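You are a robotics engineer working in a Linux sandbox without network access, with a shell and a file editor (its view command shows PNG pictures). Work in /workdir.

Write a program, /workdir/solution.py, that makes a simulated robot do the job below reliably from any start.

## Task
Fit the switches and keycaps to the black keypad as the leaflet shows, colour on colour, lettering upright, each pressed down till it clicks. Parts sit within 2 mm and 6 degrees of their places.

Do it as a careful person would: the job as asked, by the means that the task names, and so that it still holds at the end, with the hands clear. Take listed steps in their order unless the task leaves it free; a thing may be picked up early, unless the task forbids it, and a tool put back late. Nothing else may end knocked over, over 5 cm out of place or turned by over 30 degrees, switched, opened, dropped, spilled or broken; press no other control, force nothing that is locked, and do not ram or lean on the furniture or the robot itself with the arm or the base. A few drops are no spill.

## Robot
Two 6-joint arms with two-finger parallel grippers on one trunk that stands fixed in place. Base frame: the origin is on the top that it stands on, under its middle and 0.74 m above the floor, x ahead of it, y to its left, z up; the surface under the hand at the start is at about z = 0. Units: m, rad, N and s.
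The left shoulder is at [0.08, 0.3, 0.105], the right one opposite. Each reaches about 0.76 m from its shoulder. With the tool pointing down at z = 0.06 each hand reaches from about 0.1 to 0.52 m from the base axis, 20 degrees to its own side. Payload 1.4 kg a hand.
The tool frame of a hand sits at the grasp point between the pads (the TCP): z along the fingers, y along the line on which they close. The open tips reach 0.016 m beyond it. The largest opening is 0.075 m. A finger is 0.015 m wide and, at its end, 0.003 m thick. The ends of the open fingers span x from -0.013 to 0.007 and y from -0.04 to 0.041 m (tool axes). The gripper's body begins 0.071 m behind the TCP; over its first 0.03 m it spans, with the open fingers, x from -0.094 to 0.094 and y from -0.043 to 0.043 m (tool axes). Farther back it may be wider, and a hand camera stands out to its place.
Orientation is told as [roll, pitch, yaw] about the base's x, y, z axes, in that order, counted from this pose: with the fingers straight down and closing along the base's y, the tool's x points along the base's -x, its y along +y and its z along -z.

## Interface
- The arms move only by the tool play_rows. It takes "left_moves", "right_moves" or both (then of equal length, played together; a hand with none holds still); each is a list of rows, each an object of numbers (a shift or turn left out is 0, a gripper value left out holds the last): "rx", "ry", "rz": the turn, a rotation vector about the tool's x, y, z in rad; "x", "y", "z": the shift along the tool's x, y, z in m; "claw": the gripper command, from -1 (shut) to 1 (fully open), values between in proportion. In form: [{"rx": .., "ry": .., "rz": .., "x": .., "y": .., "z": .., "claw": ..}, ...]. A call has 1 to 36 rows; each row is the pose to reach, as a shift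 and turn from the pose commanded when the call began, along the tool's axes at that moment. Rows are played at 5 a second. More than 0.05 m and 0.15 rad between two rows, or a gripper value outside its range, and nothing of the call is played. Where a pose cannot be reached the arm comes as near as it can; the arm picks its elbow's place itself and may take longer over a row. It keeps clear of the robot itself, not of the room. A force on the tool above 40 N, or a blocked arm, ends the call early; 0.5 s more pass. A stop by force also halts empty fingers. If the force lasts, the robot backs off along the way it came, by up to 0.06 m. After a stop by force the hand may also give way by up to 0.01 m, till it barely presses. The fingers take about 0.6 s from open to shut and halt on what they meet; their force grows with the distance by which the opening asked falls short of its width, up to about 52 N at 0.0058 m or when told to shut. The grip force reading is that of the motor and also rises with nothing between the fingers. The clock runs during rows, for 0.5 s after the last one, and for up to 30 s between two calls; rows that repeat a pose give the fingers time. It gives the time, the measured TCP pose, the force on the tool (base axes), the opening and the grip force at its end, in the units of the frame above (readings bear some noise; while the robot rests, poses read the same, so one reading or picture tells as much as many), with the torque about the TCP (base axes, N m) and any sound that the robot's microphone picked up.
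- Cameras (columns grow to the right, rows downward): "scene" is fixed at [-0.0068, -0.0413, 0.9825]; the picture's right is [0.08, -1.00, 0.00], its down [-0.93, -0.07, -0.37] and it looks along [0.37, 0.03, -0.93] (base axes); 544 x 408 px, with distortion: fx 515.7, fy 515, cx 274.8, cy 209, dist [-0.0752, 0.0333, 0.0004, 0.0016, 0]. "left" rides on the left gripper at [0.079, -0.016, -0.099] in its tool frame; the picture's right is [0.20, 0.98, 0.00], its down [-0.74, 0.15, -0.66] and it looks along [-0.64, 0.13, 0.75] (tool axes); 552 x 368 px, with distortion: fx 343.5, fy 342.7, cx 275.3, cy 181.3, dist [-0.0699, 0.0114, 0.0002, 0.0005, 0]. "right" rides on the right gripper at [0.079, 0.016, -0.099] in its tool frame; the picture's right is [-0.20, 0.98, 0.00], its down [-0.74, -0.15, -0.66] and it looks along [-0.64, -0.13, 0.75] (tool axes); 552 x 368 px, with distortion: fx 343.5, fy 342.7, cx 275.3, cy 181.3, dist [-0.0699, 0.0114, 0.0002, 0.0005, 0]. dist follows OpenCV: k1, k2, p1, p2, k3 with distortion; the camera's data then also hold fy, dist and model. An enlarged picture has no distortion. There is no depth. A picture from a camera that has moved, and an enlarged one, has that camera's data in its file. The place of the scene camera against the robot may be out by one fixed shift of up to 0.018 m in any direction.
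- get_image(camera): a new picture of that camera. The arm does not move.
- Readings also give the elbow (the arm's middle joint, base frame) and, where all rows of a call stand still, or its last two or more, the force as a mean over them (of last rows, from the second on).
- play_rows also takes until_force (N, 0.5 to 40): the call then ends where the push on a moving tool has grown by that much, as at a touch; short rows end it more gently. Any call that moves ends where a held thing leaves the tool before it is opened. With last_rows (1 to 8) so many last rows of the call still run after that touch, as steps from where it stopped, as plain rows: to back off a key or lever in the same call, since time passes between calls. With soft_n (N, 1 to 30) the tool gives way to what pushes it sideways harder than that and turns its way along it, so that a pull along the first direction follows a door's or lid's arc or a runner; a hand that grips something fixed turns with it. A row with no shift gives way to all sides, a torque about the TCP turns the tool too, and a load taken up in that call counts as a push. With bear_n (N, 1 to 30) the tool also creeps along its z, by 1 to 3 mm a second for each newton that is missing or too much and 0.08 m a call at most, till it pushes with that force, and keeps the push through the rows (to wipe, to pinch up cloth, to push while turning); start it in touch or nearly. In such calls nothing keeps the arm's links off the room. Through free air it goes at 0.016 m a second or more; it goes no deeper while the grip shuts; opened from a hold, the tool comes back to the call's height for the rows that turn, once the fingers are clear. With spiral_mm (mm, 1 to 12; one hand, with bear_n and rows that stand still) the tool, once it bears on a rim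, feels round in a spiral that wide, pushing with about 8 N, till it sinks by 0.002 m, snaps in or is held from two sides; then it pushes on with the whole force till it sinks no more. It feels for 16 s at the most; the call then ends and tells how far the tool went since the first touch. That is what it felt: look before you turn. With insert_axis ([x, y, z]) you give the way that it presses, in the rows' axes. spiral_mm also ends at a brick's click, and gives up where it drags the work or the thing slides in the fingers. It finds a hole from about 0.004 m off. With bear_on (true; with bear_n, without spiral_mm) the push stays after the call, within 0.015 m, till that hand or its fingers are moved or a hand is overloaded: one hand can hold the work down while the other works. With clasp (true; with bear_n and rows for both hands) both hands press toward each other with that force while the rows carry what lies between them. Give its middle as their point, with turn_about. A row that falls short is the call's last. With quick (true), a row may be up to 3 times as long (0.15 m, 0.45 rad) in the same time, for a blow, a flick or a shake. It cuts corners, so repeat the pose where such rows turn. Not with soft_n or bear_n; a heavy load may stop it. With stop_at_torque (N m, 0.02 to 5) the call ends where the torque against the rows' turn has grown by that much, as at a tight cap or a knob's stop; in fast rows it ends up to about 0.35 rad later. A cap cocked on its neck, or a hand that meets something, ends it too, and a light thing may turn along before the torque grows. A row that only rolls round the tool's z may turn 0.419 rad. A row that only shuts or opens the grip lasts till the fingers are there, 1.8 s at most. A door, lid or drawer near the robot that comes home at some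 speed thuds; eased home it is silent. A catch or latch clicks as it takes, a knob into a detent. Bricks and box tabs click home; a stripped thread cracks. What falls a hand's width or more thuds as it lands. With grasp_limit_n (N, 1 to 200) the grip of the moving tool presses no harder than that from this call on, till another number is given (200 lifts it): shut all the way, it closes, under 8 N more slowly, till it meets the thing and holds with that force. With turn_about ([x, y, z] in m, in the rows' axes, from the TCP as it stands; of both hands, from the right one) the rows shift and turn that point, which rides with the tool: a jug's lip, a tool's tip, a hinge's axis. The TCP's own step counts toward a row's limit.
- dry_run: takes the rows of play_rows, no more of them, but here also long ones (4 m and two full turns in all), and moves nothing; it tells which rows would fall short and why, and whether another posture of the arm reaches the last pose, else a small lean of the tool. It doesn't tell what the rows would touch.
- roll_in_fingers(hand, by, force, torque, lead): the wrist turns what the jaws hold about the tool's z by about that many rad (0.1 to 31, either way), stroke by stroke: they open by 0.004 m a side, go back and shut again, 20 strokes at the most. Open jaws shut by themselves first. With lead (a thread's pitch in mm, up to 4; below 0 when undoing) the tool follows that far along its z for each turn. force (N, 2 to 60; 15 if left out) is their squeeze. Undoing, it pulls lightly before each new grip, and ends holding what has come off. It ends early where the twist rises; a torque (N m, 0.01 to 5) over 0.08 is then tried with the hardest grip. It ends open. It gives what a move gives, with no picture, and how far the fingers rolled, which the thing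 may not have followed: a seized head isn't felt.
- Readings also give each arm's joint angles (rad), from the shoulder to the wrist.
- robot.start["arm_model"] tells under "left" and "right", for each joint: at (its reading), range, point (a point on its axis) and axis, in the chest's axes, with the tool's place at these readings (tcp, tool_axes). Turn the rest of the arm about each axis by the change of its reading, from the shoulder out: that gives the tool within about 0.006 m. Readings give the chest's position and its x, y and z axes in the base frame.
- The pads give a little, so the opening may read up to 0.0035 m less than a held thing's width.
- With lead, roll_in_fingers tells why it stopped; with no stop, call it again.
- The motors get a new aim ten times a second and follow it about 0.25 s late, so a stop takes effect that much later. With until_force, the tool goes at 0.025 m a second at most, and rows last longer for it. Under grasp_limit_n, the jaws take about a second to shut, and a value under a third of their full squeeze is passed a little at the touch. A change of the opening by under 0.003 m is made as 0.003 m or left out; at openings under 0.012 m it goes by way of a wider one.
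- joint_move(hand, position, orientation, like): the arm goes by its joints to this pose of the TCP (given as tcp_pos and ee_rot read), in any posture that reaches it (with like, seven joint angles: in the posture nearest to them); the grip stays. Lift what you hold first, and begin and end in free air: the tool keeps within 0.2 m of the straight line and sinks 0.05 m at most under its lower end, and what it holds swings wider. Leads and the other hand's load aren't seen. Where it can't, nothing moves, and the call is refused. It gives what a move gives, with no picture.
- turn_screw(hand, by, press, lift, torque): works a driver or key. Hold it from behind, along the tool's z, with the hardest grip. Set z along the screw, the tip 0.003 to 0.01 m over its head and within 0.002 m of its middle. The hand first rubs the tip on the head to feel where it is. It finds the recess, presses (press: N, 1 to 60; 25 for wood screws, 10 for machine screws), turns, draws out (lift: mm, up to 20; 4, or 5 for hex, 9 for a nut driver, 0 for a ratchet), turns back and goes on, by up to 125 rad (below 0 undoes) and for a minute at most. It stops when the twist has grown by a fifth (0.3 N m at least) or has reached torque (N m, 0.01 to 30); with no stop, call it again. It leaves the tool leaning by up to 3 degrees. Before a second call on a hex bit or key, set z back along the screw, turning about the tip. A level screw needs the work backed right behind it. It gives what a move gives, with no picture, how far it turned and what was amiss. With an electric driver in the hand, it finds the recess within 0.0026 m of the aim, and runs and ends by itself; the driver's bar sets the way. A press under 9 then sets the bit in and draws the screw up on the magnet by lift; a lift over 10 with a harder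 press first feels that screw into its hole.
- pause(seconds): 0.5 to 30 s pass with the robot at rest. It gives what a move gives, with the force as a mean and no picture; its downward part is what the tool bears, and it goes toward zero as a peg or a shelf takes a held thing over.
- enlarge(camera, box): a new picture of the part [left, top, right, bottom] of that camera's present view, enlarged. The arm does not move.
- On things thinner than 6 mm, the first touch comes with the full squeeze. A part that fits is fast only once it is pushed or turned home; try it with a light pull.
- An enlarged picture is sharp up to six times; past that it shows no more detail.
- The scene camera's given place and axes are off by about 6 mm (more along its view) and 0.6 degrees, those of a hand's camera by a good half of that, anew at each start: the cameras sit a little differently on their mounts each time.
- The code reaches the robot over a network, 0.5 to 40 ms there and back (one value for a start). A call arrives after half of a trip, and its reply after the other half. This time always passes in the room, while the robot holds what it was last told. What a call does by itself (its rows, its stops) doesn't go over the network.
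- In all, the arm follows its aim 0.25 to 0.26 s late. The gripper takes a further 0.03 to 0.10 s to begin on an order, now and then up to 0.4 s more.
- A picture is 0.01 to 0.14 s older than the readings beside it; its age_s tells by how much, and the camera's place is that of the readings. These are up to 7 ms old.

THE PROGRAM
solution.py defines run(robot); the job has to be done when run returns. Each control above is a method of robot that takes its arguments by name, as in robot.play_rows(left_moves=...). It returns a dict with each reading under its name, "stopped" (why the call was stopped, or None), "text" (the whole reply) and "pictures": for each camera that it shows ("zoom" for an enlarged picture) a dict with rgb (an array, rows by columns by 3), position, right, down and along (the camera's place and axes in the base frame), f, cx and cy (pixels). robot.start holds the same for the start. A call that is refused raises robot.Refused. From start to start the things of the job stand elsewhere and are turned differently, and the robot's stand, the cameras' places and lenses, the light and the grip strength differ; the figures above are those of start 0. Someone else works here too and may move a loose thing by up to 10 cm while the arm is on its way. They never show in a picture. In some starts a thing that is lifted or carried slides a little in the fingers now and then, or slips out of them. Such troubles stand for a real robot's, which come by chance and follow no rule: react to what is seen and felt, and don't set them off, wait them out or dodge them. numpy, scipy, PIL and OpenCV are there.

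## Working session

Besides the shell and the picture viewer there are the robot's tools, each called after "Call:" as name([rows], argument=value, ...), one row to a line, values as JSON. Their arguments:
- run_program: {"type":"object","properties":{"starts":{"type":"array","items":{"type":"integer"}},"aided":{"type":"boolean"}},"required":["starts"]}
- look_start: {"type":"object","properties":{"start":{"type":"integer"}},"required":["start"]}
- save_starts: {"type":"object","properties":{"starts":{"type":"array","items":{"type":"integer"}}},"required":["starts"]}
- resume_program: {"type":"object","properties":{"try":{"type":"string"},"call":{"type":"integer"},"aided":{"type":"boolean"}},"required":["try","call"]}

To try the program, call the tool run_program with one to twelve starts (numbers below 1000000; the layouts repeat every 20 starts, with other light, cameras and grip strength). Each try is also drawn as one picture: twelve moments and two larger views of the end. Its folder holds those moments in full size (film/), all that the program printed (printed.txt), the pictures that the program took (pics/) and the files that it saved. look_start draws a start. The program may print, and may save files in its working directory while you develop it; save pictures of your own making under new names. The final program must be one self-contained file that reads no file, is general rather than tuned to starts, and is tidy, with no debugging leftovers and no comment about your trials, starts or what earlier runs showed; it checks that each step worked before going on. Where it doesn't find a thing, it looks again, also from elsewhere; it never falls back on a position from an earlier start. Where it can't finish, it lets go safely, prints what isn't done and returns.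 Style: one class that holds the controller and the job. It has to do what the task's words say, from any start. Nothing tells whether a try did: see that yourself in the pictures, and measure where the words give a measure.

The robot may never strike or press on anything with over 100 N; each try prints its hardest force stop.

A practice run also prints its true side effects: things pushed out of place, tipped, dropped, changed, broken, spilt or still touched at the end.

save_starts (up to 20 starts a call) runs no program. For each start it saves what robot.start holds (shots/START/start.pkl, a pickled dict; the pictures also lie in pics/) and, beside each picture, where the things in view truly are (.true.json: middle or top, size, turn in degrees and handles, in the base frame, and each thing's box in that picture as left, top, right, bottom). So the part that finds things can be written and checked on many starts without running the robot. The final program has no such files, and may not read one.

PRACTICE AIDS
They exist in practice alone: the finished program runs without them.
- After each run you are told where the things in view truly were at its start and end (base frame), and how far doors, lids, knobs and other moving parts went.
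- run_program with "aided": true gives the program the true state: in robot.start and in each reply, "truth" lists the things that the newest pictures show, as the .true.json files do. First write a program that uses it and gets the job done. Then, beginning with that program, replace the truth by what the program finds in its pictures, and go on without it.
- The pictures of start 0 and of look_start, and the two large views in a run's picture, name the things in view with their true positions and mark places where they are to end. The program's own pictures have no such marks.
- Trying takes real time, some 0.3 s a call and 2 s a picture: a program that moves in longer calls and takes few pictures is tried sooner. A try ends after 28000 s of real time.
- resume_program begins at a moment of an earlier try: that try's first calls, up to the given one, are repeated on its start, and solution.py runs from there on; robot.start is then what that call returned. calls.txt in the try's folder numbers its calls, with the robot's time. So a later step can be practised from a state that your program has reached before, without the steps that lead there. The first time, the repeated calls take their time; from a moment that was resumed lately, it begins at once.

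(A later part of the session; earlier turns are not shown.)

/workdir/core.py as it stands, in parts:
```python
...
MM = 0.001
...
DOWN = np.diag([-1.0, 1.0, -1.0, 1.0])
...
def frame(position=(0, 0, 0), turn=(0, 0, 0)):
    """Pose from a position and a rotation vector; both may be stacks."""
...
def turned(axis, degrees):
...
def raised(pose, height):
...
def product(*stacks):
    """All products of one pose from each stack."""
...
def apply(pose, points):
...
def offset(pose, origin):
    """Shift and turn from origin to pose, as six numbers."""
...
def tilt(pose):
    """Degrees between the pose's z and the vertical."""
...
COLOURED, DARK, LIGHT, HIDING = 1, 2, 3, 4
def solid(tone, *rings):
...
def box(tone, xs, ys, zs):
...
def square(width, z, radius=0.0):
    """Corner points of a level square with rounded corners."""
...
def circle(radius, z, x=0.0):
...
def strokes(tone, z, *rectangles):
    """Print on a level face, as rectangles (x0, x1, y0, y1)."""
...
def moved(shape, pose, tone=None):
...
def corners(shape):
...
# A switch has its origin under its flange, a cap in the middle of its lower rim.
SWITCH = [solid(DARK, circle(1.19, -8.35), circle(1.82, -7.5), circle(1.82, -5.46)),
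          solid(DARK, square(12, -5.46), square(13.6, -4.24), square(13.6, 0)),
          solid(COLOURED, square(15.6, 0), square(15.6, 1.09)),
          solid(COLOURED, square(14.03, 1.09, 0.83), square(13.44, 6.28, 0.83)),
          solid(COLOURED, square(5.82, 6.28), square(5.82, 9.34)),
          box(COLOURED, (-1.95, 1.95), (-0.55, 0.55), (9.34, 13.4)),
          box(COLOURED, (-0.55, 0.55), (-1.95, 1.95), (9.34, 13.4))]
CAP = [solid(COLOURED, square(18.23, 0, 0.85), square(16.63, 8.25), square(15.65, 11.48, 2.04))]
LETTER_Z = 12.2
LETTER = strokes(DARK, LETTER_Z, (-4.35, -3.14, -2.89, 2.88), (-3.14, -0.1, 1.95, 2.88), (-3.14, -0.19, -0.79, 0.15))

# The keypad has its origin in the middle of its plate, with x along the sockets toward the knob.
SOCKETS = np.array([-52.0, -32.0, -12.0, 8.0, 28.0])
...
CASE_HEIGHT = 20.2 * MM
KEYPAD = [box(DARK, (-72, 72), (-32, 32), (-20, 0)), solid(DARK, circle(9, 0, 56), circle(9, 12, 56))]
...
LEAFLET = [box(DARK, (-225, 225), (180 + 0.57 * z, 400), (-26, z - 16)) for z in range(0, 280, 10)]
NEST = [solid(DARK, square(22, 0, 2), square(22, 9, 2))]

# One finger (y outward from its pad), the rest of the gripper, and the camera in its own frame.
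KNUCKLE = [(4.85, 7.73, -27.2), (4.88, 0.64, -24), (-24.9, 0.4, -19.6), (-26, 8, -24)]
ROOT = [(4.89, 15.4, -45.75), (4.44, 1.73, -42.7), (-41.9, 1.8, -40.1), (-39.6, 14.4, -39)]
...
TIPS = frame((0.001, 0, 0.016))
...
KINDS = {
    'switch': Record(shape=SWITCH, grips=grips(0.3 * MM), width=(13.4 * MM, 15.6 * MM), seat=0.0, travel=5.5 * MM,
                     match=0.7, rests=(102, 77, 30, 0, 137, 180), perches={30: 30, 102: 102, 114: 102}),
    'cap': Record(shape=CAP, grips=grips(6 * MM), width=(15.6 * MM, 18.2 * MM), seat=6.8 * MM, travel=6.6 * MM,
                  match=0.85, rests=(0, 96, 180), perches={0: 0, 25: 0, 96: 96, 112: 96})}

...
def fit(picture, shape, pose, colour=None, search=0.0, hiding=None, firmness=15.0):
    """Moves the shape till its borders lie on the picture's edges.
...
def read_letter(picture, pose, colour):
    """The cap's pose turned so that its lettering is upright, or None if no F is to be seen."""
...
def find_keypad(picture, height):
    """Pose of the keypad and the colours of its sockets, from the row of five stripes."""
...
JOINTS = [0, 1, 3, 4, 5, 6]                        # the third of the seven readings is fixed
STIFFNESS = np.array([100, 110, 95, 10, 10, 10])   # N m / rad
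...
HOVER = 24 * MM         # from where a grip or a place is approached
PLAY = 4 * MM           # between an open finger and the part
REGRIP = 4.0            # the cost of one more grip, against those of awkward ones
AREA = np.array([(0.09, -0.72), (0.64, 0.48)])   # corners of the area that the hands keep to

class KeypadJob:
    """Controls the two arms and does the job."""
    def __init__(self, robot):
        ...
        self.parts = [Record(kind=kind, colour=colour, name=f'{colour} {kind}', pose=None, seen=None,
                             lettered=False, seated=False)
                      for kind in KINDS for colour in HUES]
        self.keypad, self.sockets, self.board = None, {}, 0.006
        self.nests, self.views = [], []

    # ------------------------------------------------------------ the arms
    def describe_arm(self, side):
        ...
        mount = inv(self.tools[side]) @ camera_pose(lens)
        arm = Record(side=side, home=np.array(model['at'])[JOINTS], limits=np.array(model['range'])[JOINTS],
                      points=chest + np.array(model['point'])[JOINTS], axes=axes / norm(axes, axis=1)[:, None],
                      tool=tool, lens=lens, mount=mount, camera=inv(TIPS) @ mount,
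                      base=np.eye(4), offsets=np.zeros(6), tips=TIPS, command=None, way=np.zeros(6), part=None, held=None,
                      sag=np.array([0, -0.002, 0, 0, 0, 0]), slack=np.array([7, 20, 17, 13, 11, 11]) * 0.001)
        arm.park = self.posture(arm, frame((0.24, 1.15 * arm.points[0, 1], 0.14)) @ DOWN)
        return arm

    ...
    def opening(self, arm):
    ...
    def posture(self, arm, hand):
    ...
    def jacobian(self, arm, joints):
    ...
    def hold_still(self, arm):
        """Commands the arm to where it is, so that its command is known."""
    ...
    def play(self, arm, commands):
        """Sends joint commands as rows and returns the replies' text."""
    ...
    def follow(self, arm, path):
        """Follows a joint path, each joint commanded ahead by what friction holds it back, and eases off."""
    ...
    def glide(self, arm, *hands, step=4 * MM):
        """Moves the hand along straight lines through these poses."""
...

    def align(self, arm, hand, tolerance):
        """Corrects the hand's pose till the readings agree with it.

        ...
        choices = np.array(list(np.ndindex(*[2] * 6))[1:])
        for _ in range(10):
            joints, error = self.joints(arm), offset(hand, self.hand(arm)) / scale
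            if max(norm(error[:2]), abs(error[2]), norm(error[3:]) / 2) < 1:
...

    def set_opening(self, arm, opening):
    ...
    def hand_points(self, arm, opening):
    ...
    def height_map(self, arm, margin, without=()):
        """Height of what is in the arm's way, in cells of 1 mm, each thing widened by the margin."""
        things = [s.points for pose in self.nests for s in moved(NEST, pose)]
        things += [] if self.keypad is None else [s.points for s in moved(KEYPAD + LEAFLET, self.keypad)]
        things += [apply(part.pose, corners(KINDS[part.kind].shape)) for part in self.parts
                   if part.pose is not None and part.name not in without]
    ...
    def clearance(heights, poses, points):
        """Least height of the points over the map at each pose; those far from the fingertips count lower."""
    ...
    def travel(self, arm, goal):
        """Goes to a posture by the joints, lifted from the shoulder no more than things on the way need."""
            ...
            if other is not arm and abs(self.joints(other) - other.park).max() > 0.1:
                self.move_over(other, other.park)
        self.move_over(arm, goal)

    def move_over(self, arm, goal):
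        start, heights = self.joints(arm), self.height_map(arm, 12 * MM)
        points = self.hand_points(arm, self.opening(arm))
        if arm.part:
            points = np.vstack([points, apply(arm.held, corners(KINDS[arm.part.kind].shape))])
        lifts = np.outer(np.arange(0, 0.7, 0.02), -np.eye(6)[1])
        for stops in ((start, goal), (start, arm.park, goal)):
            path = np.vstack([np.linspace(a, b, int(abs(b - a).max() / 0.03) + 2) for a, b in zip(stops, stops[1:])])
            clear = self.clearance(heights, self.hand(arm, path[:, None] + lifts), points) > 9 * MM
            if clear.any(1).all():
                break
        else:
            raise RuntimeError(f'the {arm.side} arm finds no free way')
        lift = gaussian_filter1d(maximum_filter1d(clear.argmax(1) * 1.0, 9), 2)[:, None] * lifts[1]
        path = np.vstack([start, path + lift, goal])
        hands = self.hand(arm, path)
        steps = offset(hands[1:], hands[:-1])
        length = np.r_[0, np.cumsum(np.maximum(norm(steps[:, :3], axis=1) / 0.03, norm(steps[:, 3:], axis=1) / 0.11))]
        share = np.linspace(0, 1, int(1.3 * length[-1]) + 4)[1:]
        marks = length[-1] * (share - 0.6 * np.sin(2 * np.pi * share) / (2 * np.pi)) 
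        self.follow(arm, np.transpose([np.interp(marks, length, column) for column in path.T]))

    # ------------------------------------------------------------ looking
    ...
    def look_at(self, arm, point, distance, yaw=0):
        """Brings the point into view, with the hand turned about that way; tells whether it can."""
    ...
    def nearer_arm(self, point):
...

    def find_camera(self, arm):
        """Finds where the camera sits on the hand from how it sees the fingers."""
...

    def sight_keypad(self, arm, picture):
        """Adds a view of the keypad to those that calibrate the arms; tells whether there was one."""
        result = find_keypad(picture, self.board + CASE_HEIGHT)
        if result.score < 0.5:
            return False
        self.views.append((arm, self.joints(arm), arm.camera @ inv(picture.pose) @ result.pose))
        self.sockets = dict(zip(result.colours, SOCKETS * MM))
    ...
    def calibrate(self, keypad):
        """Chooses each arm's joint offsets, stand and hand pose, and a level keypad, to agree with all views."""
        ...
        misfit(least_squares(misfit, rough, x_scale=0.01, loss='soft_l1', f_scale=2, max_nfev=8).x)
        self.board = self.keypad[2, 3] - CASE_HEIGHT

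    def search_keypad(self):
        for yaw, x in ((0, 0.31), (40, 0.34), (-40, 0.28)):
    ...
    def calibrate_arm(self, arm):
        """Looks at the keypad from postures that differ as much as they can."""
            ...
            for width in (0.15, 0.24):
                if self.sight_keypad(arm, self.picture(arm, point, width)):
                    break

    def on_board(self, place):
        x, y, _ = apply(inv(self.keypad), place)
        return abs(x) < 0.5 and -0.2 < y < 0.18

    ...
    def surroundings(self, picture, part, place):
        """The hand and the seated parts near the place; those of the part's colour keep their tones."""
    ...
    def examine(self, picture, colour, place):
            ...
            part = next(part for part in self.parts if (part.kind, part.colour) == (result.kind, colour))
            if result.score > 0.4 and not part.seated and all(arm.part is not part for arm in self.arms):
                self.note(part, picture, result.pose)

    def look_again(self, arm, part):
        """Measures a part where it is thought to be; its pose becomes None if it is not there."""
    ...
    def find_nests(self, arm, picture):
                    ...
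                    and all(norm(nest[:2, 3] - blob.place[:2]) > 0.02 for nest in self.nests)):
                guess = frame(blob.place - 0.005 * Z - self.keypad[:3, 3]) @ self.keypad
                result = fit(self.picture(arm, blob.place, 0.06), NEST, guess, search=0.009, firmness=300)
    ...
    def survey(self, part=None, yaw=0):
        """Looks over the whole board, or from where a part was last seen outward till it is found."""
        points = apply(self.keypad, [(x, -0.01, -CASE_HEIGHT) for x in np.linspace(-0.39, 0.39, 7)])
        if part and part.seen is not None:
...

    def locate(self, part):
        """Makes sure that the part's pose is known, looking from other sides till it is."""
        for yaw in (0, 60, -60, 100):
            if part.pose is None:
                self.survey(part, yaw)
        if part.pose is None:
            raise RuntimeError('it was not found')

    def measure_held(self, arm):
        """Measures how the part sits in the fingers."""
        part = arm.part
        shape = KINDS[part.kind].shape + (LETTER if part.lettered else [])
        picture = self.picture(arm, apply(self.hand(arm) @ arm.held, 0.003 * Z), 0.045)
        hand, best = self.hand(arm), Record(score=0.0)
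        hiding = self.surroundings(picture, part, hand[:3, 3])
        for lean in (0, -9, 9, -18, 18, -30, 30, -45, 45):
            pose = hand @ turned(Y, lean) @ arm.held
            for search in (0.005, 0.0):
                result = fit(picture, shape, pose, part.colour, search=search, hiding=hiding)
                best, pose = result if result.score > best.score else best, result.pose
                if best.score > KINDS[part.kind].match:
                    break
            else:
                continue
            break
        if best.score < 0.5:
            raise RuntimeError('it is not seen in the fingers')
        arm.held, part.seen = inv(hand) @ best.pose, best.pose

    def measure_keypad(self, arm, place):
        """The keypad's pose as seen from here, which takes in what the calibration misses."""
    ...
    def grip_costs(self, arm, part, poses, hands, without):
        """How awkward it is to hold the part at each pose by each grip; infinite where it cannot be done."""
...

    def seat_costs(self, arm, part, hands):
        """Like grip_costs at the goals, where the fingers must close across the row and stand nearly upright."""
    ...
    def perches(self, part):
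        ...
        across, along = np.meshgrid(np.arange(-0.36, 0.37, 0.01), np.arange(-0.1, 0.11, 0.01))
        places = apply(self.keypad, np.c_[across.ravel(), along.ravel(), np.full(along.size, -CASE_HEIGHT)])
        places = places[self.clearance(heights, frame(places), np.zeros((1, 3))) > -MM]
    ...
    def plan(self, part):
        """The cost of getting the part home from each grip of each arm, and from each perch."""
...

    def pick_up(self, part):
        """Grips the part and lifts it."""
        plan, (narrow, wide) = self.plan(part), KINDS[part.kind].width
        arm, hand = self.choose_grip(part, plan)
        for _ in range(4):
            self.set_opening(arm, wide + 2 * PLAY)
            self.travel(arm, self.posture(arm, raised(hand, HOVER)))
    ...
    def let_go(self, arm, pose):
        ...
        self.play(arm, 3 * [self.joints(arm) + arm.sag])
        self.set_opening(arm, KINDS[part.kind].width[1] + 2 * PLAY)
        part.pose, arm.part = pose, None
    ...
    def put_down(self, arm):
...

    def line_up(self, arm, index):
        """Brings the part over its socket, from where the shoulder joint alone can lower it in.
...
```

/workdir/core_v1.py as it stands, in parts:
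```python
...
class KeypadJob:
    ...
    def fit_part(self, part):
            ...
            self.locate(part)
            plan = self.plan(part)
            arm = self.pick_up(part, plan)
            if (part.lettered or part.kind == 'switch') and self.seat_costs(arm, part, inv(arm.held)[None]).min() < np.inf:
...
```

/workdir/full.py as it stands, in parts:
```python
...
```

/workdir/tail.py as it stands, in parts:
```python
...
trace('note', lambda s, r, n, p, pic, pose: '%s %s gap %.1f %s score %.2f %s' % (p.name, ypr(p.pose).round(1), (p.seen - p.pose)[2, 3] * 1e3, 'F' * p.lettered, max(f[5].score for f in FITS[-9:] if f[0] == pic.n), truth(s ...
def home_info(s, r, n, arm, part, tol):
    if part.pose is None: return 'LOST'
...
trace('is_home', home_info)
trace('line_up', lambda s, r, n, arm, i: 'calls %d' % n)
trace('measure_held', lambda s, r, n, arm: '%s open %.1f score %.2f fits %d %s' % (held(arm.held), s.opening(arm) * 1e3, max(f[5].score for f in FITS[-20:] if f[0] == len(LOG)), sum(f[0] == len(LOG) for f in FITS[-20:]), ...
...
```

```bash
cd /workdir && cp core.py core_v2.py && cat edit.py && cat > ed1.py <<'EOF'
exec(open('edit.py').read()); S=Src()
S.rep('''SWITCH = [solid(DARK, circle(1.19, -8.35), circle(1.82, -7.5), circle(1.82, -5.46)),
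          solid(DARK, square(12, -5.46), square(13.6, -4.24), square(13.6, 0)),
          solid(COLOURED, square(15.6, 0), square(15.6, 1.09)),
          solid(COLOURED, square(14.03, 1.09, 0.83), square(13.44, 6.28, 0.83)),
          solid(COLOURED, square(5.82, 6.28), square(5.82, 9.34)),
          box(COLOURED, (-1.95, 1.95), (-0.55, 0.55), (9.34, 13.4)),
          box(COLOURED, (-0.55, 0.55), (-1.95, 1.95), (9.34, 13.4))]
CAP = [solid(COLOURED, square(18.23, 0, 0.85), square(16.63, 8.25), square(15.65, 11.48, 2.04))]
LETTER_Z = 12.2
LETTER = strokes(DARK, LETTER_Z, (-4.35, -3.14, -2.89, 2.88), (-3.14, -0.1, 1.95, 2.88), (-3.14, -0.19, -0.79, 0.15))
''','''SWITCH = [solid(DARK, circle(1.2, -8.39), circle(1.83, -7.54), circle(1.83, -5.49)),
          solid(DARK, square(12.06, -5.49), square(13.67, -4.26), square(13.67, 0)),
          solid(COLOURED, square(15.68, 0), square(15.68, 1.1)),
          solid(COLOURED, square(14.1, 1.1, 0.83), square(13.51, 6.31, 0.83)),
          solid(COLOURED, square(5.85, 6.31), square(5.85, 9.39)),
          box(COLOURED, (-1.96, 1.96), (-0.55, 0.55), (9.39, 13.47)),
          box(COLOURED, (-0.55, 0.55), (-1.96, 1.96), (9.39, 13.47))]
CAP = [solid(COLOURED, square(18.36, 0, 0.86), square(16.75, 8.31), square(15.76, 11.56, 2.05))]
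LETTER_Z = 12.29
LETTER = strokes(DARK, LETTER_Z, (-4.38, -3.16, -2.91, 2.9), (-3.16, -0.1, 1.96, 2.9), (-3.16, -0.19, -0.8, 0.15))
''')
S.rep("match=0.7, rests","match=0.65, rests"); S.rep("match=0.85, rests","match=0.8, rests")
S.rep("NEST = [solid(DARK, square(22, 0, 2), square(22, 9, 2))]\n","NEST = [solid(DARK, square(22, 0, 2), square(22, 9, 2))]\n# The room that the robot's trunk takes up, in the base frame.\nTRUNK = [solid(DARK, circle(65, 0), circle(65, 1000))]\n")
S.rep("AREA = np.array([(0.09, -0.72), (0.64, 0.48)])","AREA = np.array([(0.02, -0.72), (0.64, 0.48)])")
S.rep('''                             lettered=False, seated=False)''','''                             lettered=False, clicked=False, seated=False)''')
S.rep('''        self.keypad, self.sockets, self.board = None, {}, 0.006
        self.nests, self.views = [], []
''','''        self.keypad, self.sockets = None, {}
        self.site, self.board = None, 0.006      # where the keypad first stood, and the board's height
        self.nests, self.views = [], []
        self.unsettled = True
''')
S.rep('''        arm = Record(side=side, home=np.array(model['at'])[JOINTS], limits=np.array(model['range'])[JOINTS],
                      points=chest + np.array(model['point'])[JOINTS], axes=axes / norm(axes, axis=1)[:, None],
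                      tool=tool, lens=lens, mount=mount, camera=inv(TIPS) @ mount,
                      base=np.eye(4), offsets=np.zeros(6), tips=TIPS, command=None, way=np.zeros(6), part=None, held=None,
                      sag=np.array([0, -0.002, 0, 0, 0, 0]), slack=np.array([7, 20, 17, 13, 11, 11]) * 0.001)
''','''        arm = Record(side=side, home=np.array(model['at'])[JOINTS], limits=np.array(model['range'])[JOINTS],
                     points=chest + np.array(model['point'])[JOINTS], axes=axes / norm(axes, axis=1)[:, None],
                     tool=tool, lens=lens, mount=mount, camera=inv(TIPS) @ mount,
                     base=np.eye(4), offsets=np.zeros(6), tips=TIPS,
                     sag=np.array([0, -0.002, 0, 0, 0, 0]), slack=np.array([7, 20, 17, 13, 11, 11]) * 0.001,
                     command=None, way=np.zeros(6), part=None, held=None)
''')
S.rep("def align(self, arm, hand, tolerance):","def align(self, arm, hand, tolerance, tries=5):")
S.rep('''        for _ in range(10):
            joints, error = self.joints(arm), offset(hand''','''        for _ in range(tries):
            joints, error = self.joints(arm), offset(hand''')
S.rep('''        things = [s.points for pose in self.nests for s in moved(NEST, pose)]
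        things += [] if self.keypad is None else [s.points for s in moved(KEYPAD + LEAFLET, self.keypad)]
''','''        solids = TRUNK + [body for pose in self.nests for body in moved(NEST, pose)]
        if self.keypad is not None:
            solids += moved(KEYPAD, self.keypad) + moved(LEAFLET, self.site)
        things = [body.points for body in solids]
''')
S.method('move_over','''    def move_over(self, arm, goal):
        start, heights = self.joints(arm), np.maximum(self.height_map(arm, 12 * MM), self.board + 10 * MM)
        points = self.hand_points(arm, self.opening(arm))
        if arm.part:
            points = np.vstack([points, apply(arm.held, corners(KINDS[arm.part.kind].shape))])
        lifts = np.outer(np.arange(0, 0.7, 0.02), -np.eye(6)[1])
        for stops in ((start, goal), (start, arm.park, goal)):
            path = np.vstack([np.linspace(a, b, int(abs(b - a).max() / 0.03) + 2) for a, b in zip(stops, stops[1:])])
            clear = self.clearance(heights, self.hand(arm, path[:, None] + lifts), points) > 9 * MM
            if clear.any(1)[5:-5].all():
                break
        else:
            raise RuntimeError(f'the {arm.side} arm finds no free way')
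        lift = gaussian_filter1d(maximum_filter1d(clear.argmax(1) * 1.0, 9), 2)[:, None] * lifts[1]
        path = np.vstack([start, path + lift, goal])
        hands = self.hand(arm, path)
        steps = offset(hands[1:], hands[:-1])
        length = np.r_[0, np.cumsum(np.maximum(norm(steps[:, :3], axis=1) / 0.03, norm(steps[:, 3:], axis=1) / 0.11))]
        share = np.linspace(0, 1, int(1.3 * length[-1]) + 4)[1:]
        marks = length[-1] * (share - 0.6 * np.sin(2 * np.pi * share) / (2 * np.pi))
        self.follow(arm, np.transpose([np.interp(marks, length, column) for column in path.T]))
''')
S.rep('''        self.board = self.keypad[2, 3] - CASE_HEIGHT
''','''        self.site, self.board = self.keypad, self.keypad[2, 3] - CASE_HEIGHT
''')
S.rep('''        x, y, _ = apply(inv(self.keypad), place)
        return abs(x) < 0.5''','''        x, y, _ = apply(inv(self.site), place)
        return abs(x) < 0.5''')
S.rep("points = apply(self.keypad, [(x, -0.01, -CASE_HEIGHT)","points = apply(self.site, [(x, -0.01, -CASE_HEIGHT)")
S.rep("places = apply(self.keypad, np.c_[across","places = apply(self.site, np.c_[across")
S.rep("guess = frame(blob.place - 0.005 * Z - self.keypad[:3, 3]) @ self.keypad","guess = frame(blob.place - 0.005 * Z - self.site[:3, 3]) @ self.site")
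S.rep('''            if result.score > 0.4 and not part.seated and all(arm.part is not part for arm in self.arms):
''','''            loose = not part.seated and self.holder(part) is None
            if result.score > 0.4 and loose and -0.005 < result.pose[2, 3] - self.board < 0.06:
''')
S.method('search_keypad','''    def search_keypad(self, places):
        """Looks for the keypad at these places; returns the arm that saw it, the picture and the find."""
        for yaw in (0, 40, -40):
            for point in places:
                arm = self.nearer_arm(point)
                if self.look_at(arm, point, 0.27, yaw):
                    picture = self.picture(arm, point, 0.28)
                    result = find_keypad(picture, self.board + CASE_HEIGHT)
                    if result.score > 0.5:
                        return arm, picture, result
        raise RuntimeError('the keypad was not found')

    def follow_keypad(self):
        """Finds the keypad anew, with the parts that are fast in it."""
        shifts = [(0, 0, 0), (0.08, 0, 0), (-0.08, 0, 0), (0, -0.07, 0), (0, 0.07, 0)]
        pose = self.search_keypad(apply(self.keypad, shifts))[2].pose
        pose = frame((*pose[:2, 3], self.site[2, 3]), np.arctan2(pose[1, 0], pose[0, 0]) * Z)
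        for part in self.parts:
            if part.seated:
                part.pose = part.seen = pose @ inv(self.keypad) @ part.pose
        self.keypad = pose
''')
S.method('sight_keypad','''    def add_view(self, arm, picture, result):
        """Adds a view of the keypad to those that calibrate the arms."""
        self.views.append((arm, self.joints(arm), arm.camera @ inv(picture.pose) @ result.pose))
        self.sockets = dict(zip(result.colours, SOCKETS * MM))
        self.calibrate(result.pose)
''')
S.rep('''                if self.sight_keypad(arm, self.picture(arm, point, width)):
                    break
''','''                picture = self.picture(arm, point, width)
                result = find_keypad(picture, self.board + CASE_HEIGHT)
                if result.score > 0.5:
                    self.add_view(arm, picture, result)
                    break
''')
S.rep('''    def find_camera(self, arm):''','''    def holder(self, part):
        return next((arm for arm in self.arms if arm.part is part), None)

    def find_camera(self, arm):''')
S.method('measure_held','''    def measure_held(self, arm):
        """Measures how the part sits in the fingers, in which it may have swung."""
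        part, kind = arm.part, KINDS[arm.part.kind]
        picture = self.picture(arm, apply(self.hand(arm) @ arm.held, 0.003 * Z), 0.045)
        hand, results = self.hand(arm), []
        shape, hiding = kind.shape + LETTER * part.lettered, self.surroundings(picture, part, hand[:3, 3])
        for lean in (0, -9, 9, -18, 18, -30, 30, -45, 45):
            results.append(fit(picture, shape, hand @ turned(Y, lean) @ arm.held, part.colour, 0.005, hiding))
            results.append(fit(picture, shape, results[-1].pose, part.colour, hiding=hiding))
            best = max(results, key=lambda result: result.score)
            if best.score > kind.match:
                break
        if best.score < 0.5:
            raise RuntimeError('it is not seen in the fingers')
        unread = part.kind == 'cap' and not part.lettered and tilt(best.pose) < 45
        upright = read_letter(picture, best.pose, part.colour) if unread else None
        part.lettered |= upright is not None
        part.seen = best.pose if upright is None else upright
        arm.held = inv(hand) @ part.seen
''')
S.rep('''        if result.score < 0.5:
            raise RuntimeError('the keypad is not seen where it should be')
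''','''        if result.score < 0.6 or norm(offset(result.pose, self.keypad)[3:]) > 0.06:
            self.glide(arm, raised(self.hand(arm), HOVER))
            self.follow_keypad()
            raise RuntimeError('the keypad was not where it had been')
''')
S.method('seat_costs','''    def seat_costs(self, arm, part, hands, short=0.0):
        """Like grip_costs at the goals, or short of them; the fingers must stand nearly upright, across the row."""
        goals = raised(self.goals(part, self.keypad), short)
        costs = self.grip_costs(arm, part, goals, hands, [p.name for p in self.parts if p.seated or p is part])
        placed = inv(self.keypad) @ goals[:, None] @ hands
        lean = 180 - tilt(placed)
        return np.where((abs(placed[..., 1, 1]) > 0.9) & (lean < 24) & (costs < 10), costs + lean / 12, np.inf)
''')
a=S.s.index('    def line_up(self')
S.s=S.s[:a]+'''    def shoulder_step(self, arm, joints):
        """The step of the shoulder joint alone that lifts the hand by 1 mm."""
        return np.eye(6)[1] * MM / self.jacobian(arm, joints)[2, 1]

    def line_up(self, arm, index):
        """Brings the part over its socket, from where the shoulder alone can lower it in.

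        Returns the hand's height with the part home.
        """
        part = arm.part
        for tolerance in np.linspace(0.7, 1.5, 12) * MM:
            self.measure_held(arm)
            home = self.goals(part, self.measure_keypad(arm, part.seen[:3, 3]))[index] @ inv(arm.held)
            entry = self.posture(arm, raised(home, KINDS[part.kind].travel))
            gap = (self.hand(arm) - self.hand(arm, entry))[2, 3] / MM
            above = self.hand(arm, entry + np.clip(gap, 3, 5) * self.shoulder_step(arm, entry))
            error = offset(above, self.hand(arm))
            if norm(error[:2]) < tolerance and abs(error[2]) < 2 * MM and norm(error[3:]) < 0.04:
                return home[2, 3]
            if norm(error[:3]) > 3 * MM or norm(error[3:]) > 0.06:
                self.glide(arm, above)
            else:
                self.align(arm, above, 0.6 * MM, tries=2)
        raise RuntimeError('it could not be lined up with its socket')

    def press(self, arm, height, most):
        """Lowers the hand to that height and pushes harder and harder; tells whether something clicked."""
        start, gap = self.joints(arm), (self.hand(arm)[2, 3] - height) / MM
        path = start - np.outer(np.linspace(0, gap, int(abs(gap)) + 3)[1:], self.shoulder_step(arm, start))
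        self.follow(arm, path)
        yielding = -self.jacobian(arm, path[-1])[2] / STIFFNESS
        command = path[-1] + arm.sag + np.sign(yielding) * arm.slack * (0, 1, 1, 0, 0, 0)
        for force in range(6, most + 1, 6):
            if self.hand(arm)[2, 3] - height > 3.8 * MM:
                raise RuntimeError('it caught on the rim of its socket')
            text = self.play(arm, command + np.outer(force + np.array([-4, -2, 0, 0]), yielding))
            if 'snap' in text or 'click' in text:
                return True
        return False

    def seat(self, arm, index):
        """Sets the part into its socket and presses it as far as the grip allows."""
        part = arm.part
        goal = self.goals(part, self.keypad)[index]
        self.travel(arm, self.posture(arm, raised(goal @ inv(arm.held), HOVER)))
        part.clicked = self.press(arm, self.line_up(arm, index), 18)
        self.let_go(arm, goal)
        self.check_seat(arm, part)

    def push_home(self, part):
        """Presses with shut fingertips on a part that stands in its socket; tells whether it does stand there."""
        top = corners(KINDS[part.kind].shape)[:, 2].max()
        hands = product(frame(top * Z), turned(Z, [90, 270]), turned(Y, np.arange(-20, 21, 5)), DOWN)
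        costs = np.array([self.seat_costs(arm, part, hands)[0] for arm in self.arms])
        side, choice = np.unravel_index(costs.argmin(), costs.shape)
        arm, hand = self.arms[side], self.goals(part, self.keypad)[0] @ hands[choice]
        self.set_opening(arm, 0.03)
        self.travel(arm, self.posture(arm, raised(hand, HOVER)))
        keypad, height = self.check_seat(arm, part)
        if not part.seated and (height < 4 * MM or part.clicked and part.pose is not None):
            hand = self.goals(part, keypad)[0] @ hands[choice]
            self.set_opening(arm, 0)
            self.glide(arm, raised(hand, 6 * MM))
            self.align(arm, raised(hand, 6 * MM), MM)
            part.clicked |= self.press(arm, hand[2, 3], 30)
            self.glide(arm, raised(hand, HOVER))
            self.set_opening(arm, 0.03)
            self.check_seat(arm, part, 3 * MM if part.clicked else 1.2 * MM)
            return True
        return part.seated or part.pose is None

    def check_seat(self, arm, part, tolerance=0.8 * MM):
        """Looks whether the part is home.

        Returns the keypad's pose and how far the part stands proud, infinite if it is not in its socket.
        A camera judges distance poorly, so the part is taken to be where the line of sight passes the socket.
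        """
        self.look_again(arm, part)
        keypad, height = self.measure_keypad(arm, part.seen[:3, 3]), np.inf
        if part.pose is not None:
            goals = self.goals(part, keypad)[0] @ turned(Z, [0] if part.lettered else [0, 90, 180, 270])
            error = min(offset(part.seen, goals), key=norm)
            sight = part.seen[:3, 3] - (self.hand(arm) @ arm.camera)[:3, 3]
            place = error[:3] - sight * (error[:2] @ sight[:2]) / (sight[:2] @ sight[:2])
            if norm(place[:2]) < 2 * MM and place[2] > -2 * MM and norm(error[3:]) < 0.2:
                height = place[2]
        if height < tolerance:
            part.seated = True
            part.pose = part.seen = self.goals(part, self.keypad)[0]
        return keypad, height

    # ------------------------------------------------------------ the course of the job

    def settle(self):
        """Finds out what each hand still holds, lifts it if it is low and brings it to rest."""
        for arm in self.arms:
            if arm.part and self.opening(arm) < KINDS[arm.part.kind].width[0] - 4 * MM:
                arm.part.seen, arm.part = self.hand(arm) @ arm.held, None
                self.set_opening(arm, 0.025)
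            if self.hand(arm)[2, 3] < self.board + CASE_HEIGHT + HOVER:
                self.glide(arm, raised(self.hand(arm), HOVER))
            self.hold_still(arm)

    def attempt(self, step, *arguments):
        """Runs a step and tells whether it went without trouble."""
        try:
            if self.unsettled:
                self.settle()
            step(*arguments)
            self.unsettled = False
        except (RuntimeError, ValueError, self.robot.Refused) as trouble:
            print(f'trouble: {trouble}')
            self.unsettled = True
        return not self.unsettled

    def prepare(self):
        """Calibrates both hands and finds the keypad, the parts and what else stands on the board."""
        for arm in self.arms:
            self.find_camera(arm)
        self.views = []
        self.add_view(*self.search_keypad(
            [np.array([0.31, y, self.board]) for y in (-0.13, -0.22, -0.04, -0.31, 0.05, -0.4, 0.14, 0.23)]))
        for arm in self.arms:
            self.calibrate_arm(arm)
        self.survey()

    def advance(self, part):
        """Takes the next step that brings the part home."""
        arm = self.holder(part)
        if arm is None:
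            self.locate(part)
            near = norm(part.seen[:2, 3] - self.goals(part, self.keypad)[0, :2, 3]) < 7 * MM
            if not (near and self.push_home(part)):
                self.pick_up(part)
            return
        costs = self.seat_costs(arm, part, inv(arm.held)[None], short=2 * MM)
        if costs.min() < np.inf and (part.lettered or part.kind == 'switch'):
            self.seat(arm, costs.argmin())
        else:
            self.put_down(arm)

    def fit_part(self, part):
        """Works on the part till it is home, or else leaves it on the board."""
        for _ in range(30):
            if not part.seated:
                self.attempt(self.advance, part)
        for _ in range(3):
            if self.holder(part):
                self.attempt(lambda: self.holder(part) and self.put_down(self.holder(part)))

    def park(self):
        for arm in self.arms:
            self.move_over(arm, arm.park)

    def run(self):
        if any(self.attempt(self.prepare) for _ in range(3)):
            for part in self.parts:
                below = [other for other in self.parts if other.colour == part.colour][0]
                if part is below or below.seated:
                    self.fit_part(part)
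        any(self.attempt(self.park) for _ in range(3))
        undone = [part.name for part in self.parts if not part.seated]
        print('not done: ' + ', '.join(undone) if undone else 'all switches and caps are home')
'''
S.save()
EOF
python3 ed1.py && python3 -c "exec(open('core.py').read())"
```

```text
import re
class Src:
    def __init__(s,f='core.py'): s.f=f; s.s=open(f).read()
    def rep(s,a,b):
        assert s.s.count(a)==1,(s.s.count(a),a); s.s=s.s.replace(a,b)
    def method(s,name,new):
        m=re.search(r'\n    def %s\(.*?(?=\n\n    (def |# ---|@static)|\n\n\n|\n*\Z)'%name,s.s,re.S); assert m,name
        s.s=s.s[:m.start()]+('\n'+new.strip('\n') if new else '')+s.s[m.end()+(0 if new else 1):]
    def function(s,name,new):
        m=re.search(r'\ndef %s\(.*?(?=\n\n\n|\n*\Z)'%name,s.s,re.S); assert m,name
        s.s=s.s[:m.start()]+'\n'+new.strip('\n')+s.s[m.end():]
    def save(s): open(s.f,'w').write(s.s)
```

```bash
cd /workdir && cat > ed2.py <<'EOF'
exec(open('edit.py').read()); S=Src()
S.rep('''            if self.hand(arm)[2, 3] - height > 3.8 * MM:
                raise RuntimeError('it caught on the rim of its socket')
            text = self.play(arm, command + np.outer(force + np.array([-4, -2, 0, 0]), yielding))
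            if 'snap' in text or 'click' in text:
                return True
''','''            text = self.play(arm, command + np.outer(force + np.array([-4, -2, 0, 0]), yielding))
            if 'snap' in text or 'click' in text:
                return True
            if self.hand(arm)[2, 3] - height > 3.8 * MM:
                raise RuntimeError('it caught on the rim of its socket')
''')
S.rep("turned(Z, [90, 270]), turned(Y, np.arange(-20, 21, 5))","turned(Z, [0, 180]), turned(Y, np.arange(-20, 21, 5))")
S.rep('''            if arm.part and self.opening(arm) < KINDS[arm.part.kind].width[0] - 4 * MM:
                arm.part.seen, arm.part = self.hand(arm) @ arm.held, None
                self.set_opening(arm, 0.025)
''','''            if arm.part and not self.shut(arm, arm.part):
                arm.part.seen, arm.part = self.hand(arm) @ arm.held, None
''')
S.rep('''        self.set_opening(arm, 0)
        if not narrow - 3.5 * MM < self.opening(arm) < wide + 1.5 * MM:
            self.set_opening(arm, max(self.opening(arm), wide) + 2 * PLAY)
            raise RuntimeError('the fingers did not close on it')
''','''        if not self.shut(arm, part):
            raise RuntimeError('the fingers did not close on it')
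''')
S.rep('''        plan, (narrow, wide) = self.plan(part), KINDS[part.kind].width
''','''        plan = self.plan(part)
''')
S.rep("self.set_opening(arm, wide + 2 * PLAY)","self.set_opening(arm, KINDS[part.kind].width[1] + 2 * PLAY)")
S.rep('''    def pick_up(self, part):''','''    def shut(self, arm, part):
        """Shuts the fingers and tells whether they hold the part; if not, they open again."""
        narrow, wide = KINDS[part.kind].width
        self.set_opening(arm, 0)
        holding = narrow - 4 * MM < self.opening(arm) < wide + 2 * MM
        if not holding:
            self.set_opening(arm, max(self.opening(arm), wide) + 2 * PLAY)
        return holding

    def pick_up(self, part):''')
S.rep('''        if best.score < 0.5:
            raise RuntimeError('it is not seen in the fingers')
''','''        arm.sure = best.score > 0.5
        if not arm.sure:
            if self.opening(arm) < kind.width[0] - 4 * MM:
                raise RuntimeError('it is no longer in the fingers')
            return
''')
S.rep("part=None, held=None)","part=None, held=None, sure=False)")
S.rep('''            self.measure_held(arm)
            home = ''','''            self.measure_held(arm)
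            if not arm.sure:
                break
            home = ''')
S.rep("if costs.min() < np.inf and (part.lettered","if costs.min() < np.inf and arm.sure and (part.lettered")
S.method('locate','''    def locate(self, part):
        """Makes sure that the part's pose is known; after a miss it looks from another side."""
        if part.pose is None:
            self.survey(part, (0, 60, -60, 100, -100)[part.misses])
        if part.pose is None:
            part.misses += 1
            raise RuntimeError('it was not found')
        part.misses = 0
''')
S.rep("lettered=False, clicked=False","misses=0, lettered=False, clicked=False")
S.rep('''            if not part.seated:
                self.attempt(self.advance, part)''','''            if not part.seated and part.misses < 5:
                self.attempt(self.advance, part)''')
S.rep("if result.score < 0.6 or norm","if result.score < 0.7 or norm")
S.save()
T=Src('tail.py')
a=T.s.index('def home_info'); b=T.s.index("trace('line_up'")
T.s=T.s[:a]+"trace('check_seat', lambda s, r, n, arm, part, *a: '%s seated %s clicked %s height %.2f' % (part.name, part.seated, part.clicked, r[1] * 1e3))\ntrace('push_home', lambda s, r, n, part: r)\ntrace('follow_keypad', lambda s, r, n: ypr(s.keypad))\n"+T.s[b:]
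a=T.s.index('def press')
T.s=T.s[:a]+'''def press(self, arm, height, most):
    plain, H = self.play, self.hand(arm); H[2, 3] = height
    def play(a, c):
        r = plain(a, c); print('   push', mmdeg(offset(self.hand(arm), H)).round(1), self.readings[arm.side + '_ft_force'], 'open %.1f' % (self.opening(arm) * 1e3)); return r
    self.play = play
    try: return KeypadJob.press(self, arm, height, most)
    finally: del self.play
Dev.press = press
'''
T.save()
EOF
python3 ed2.py && cat core.py tail.py full.py > solution.py && python3 -c "exec(open('solution.py').read())"
```

```text
(no output)
```

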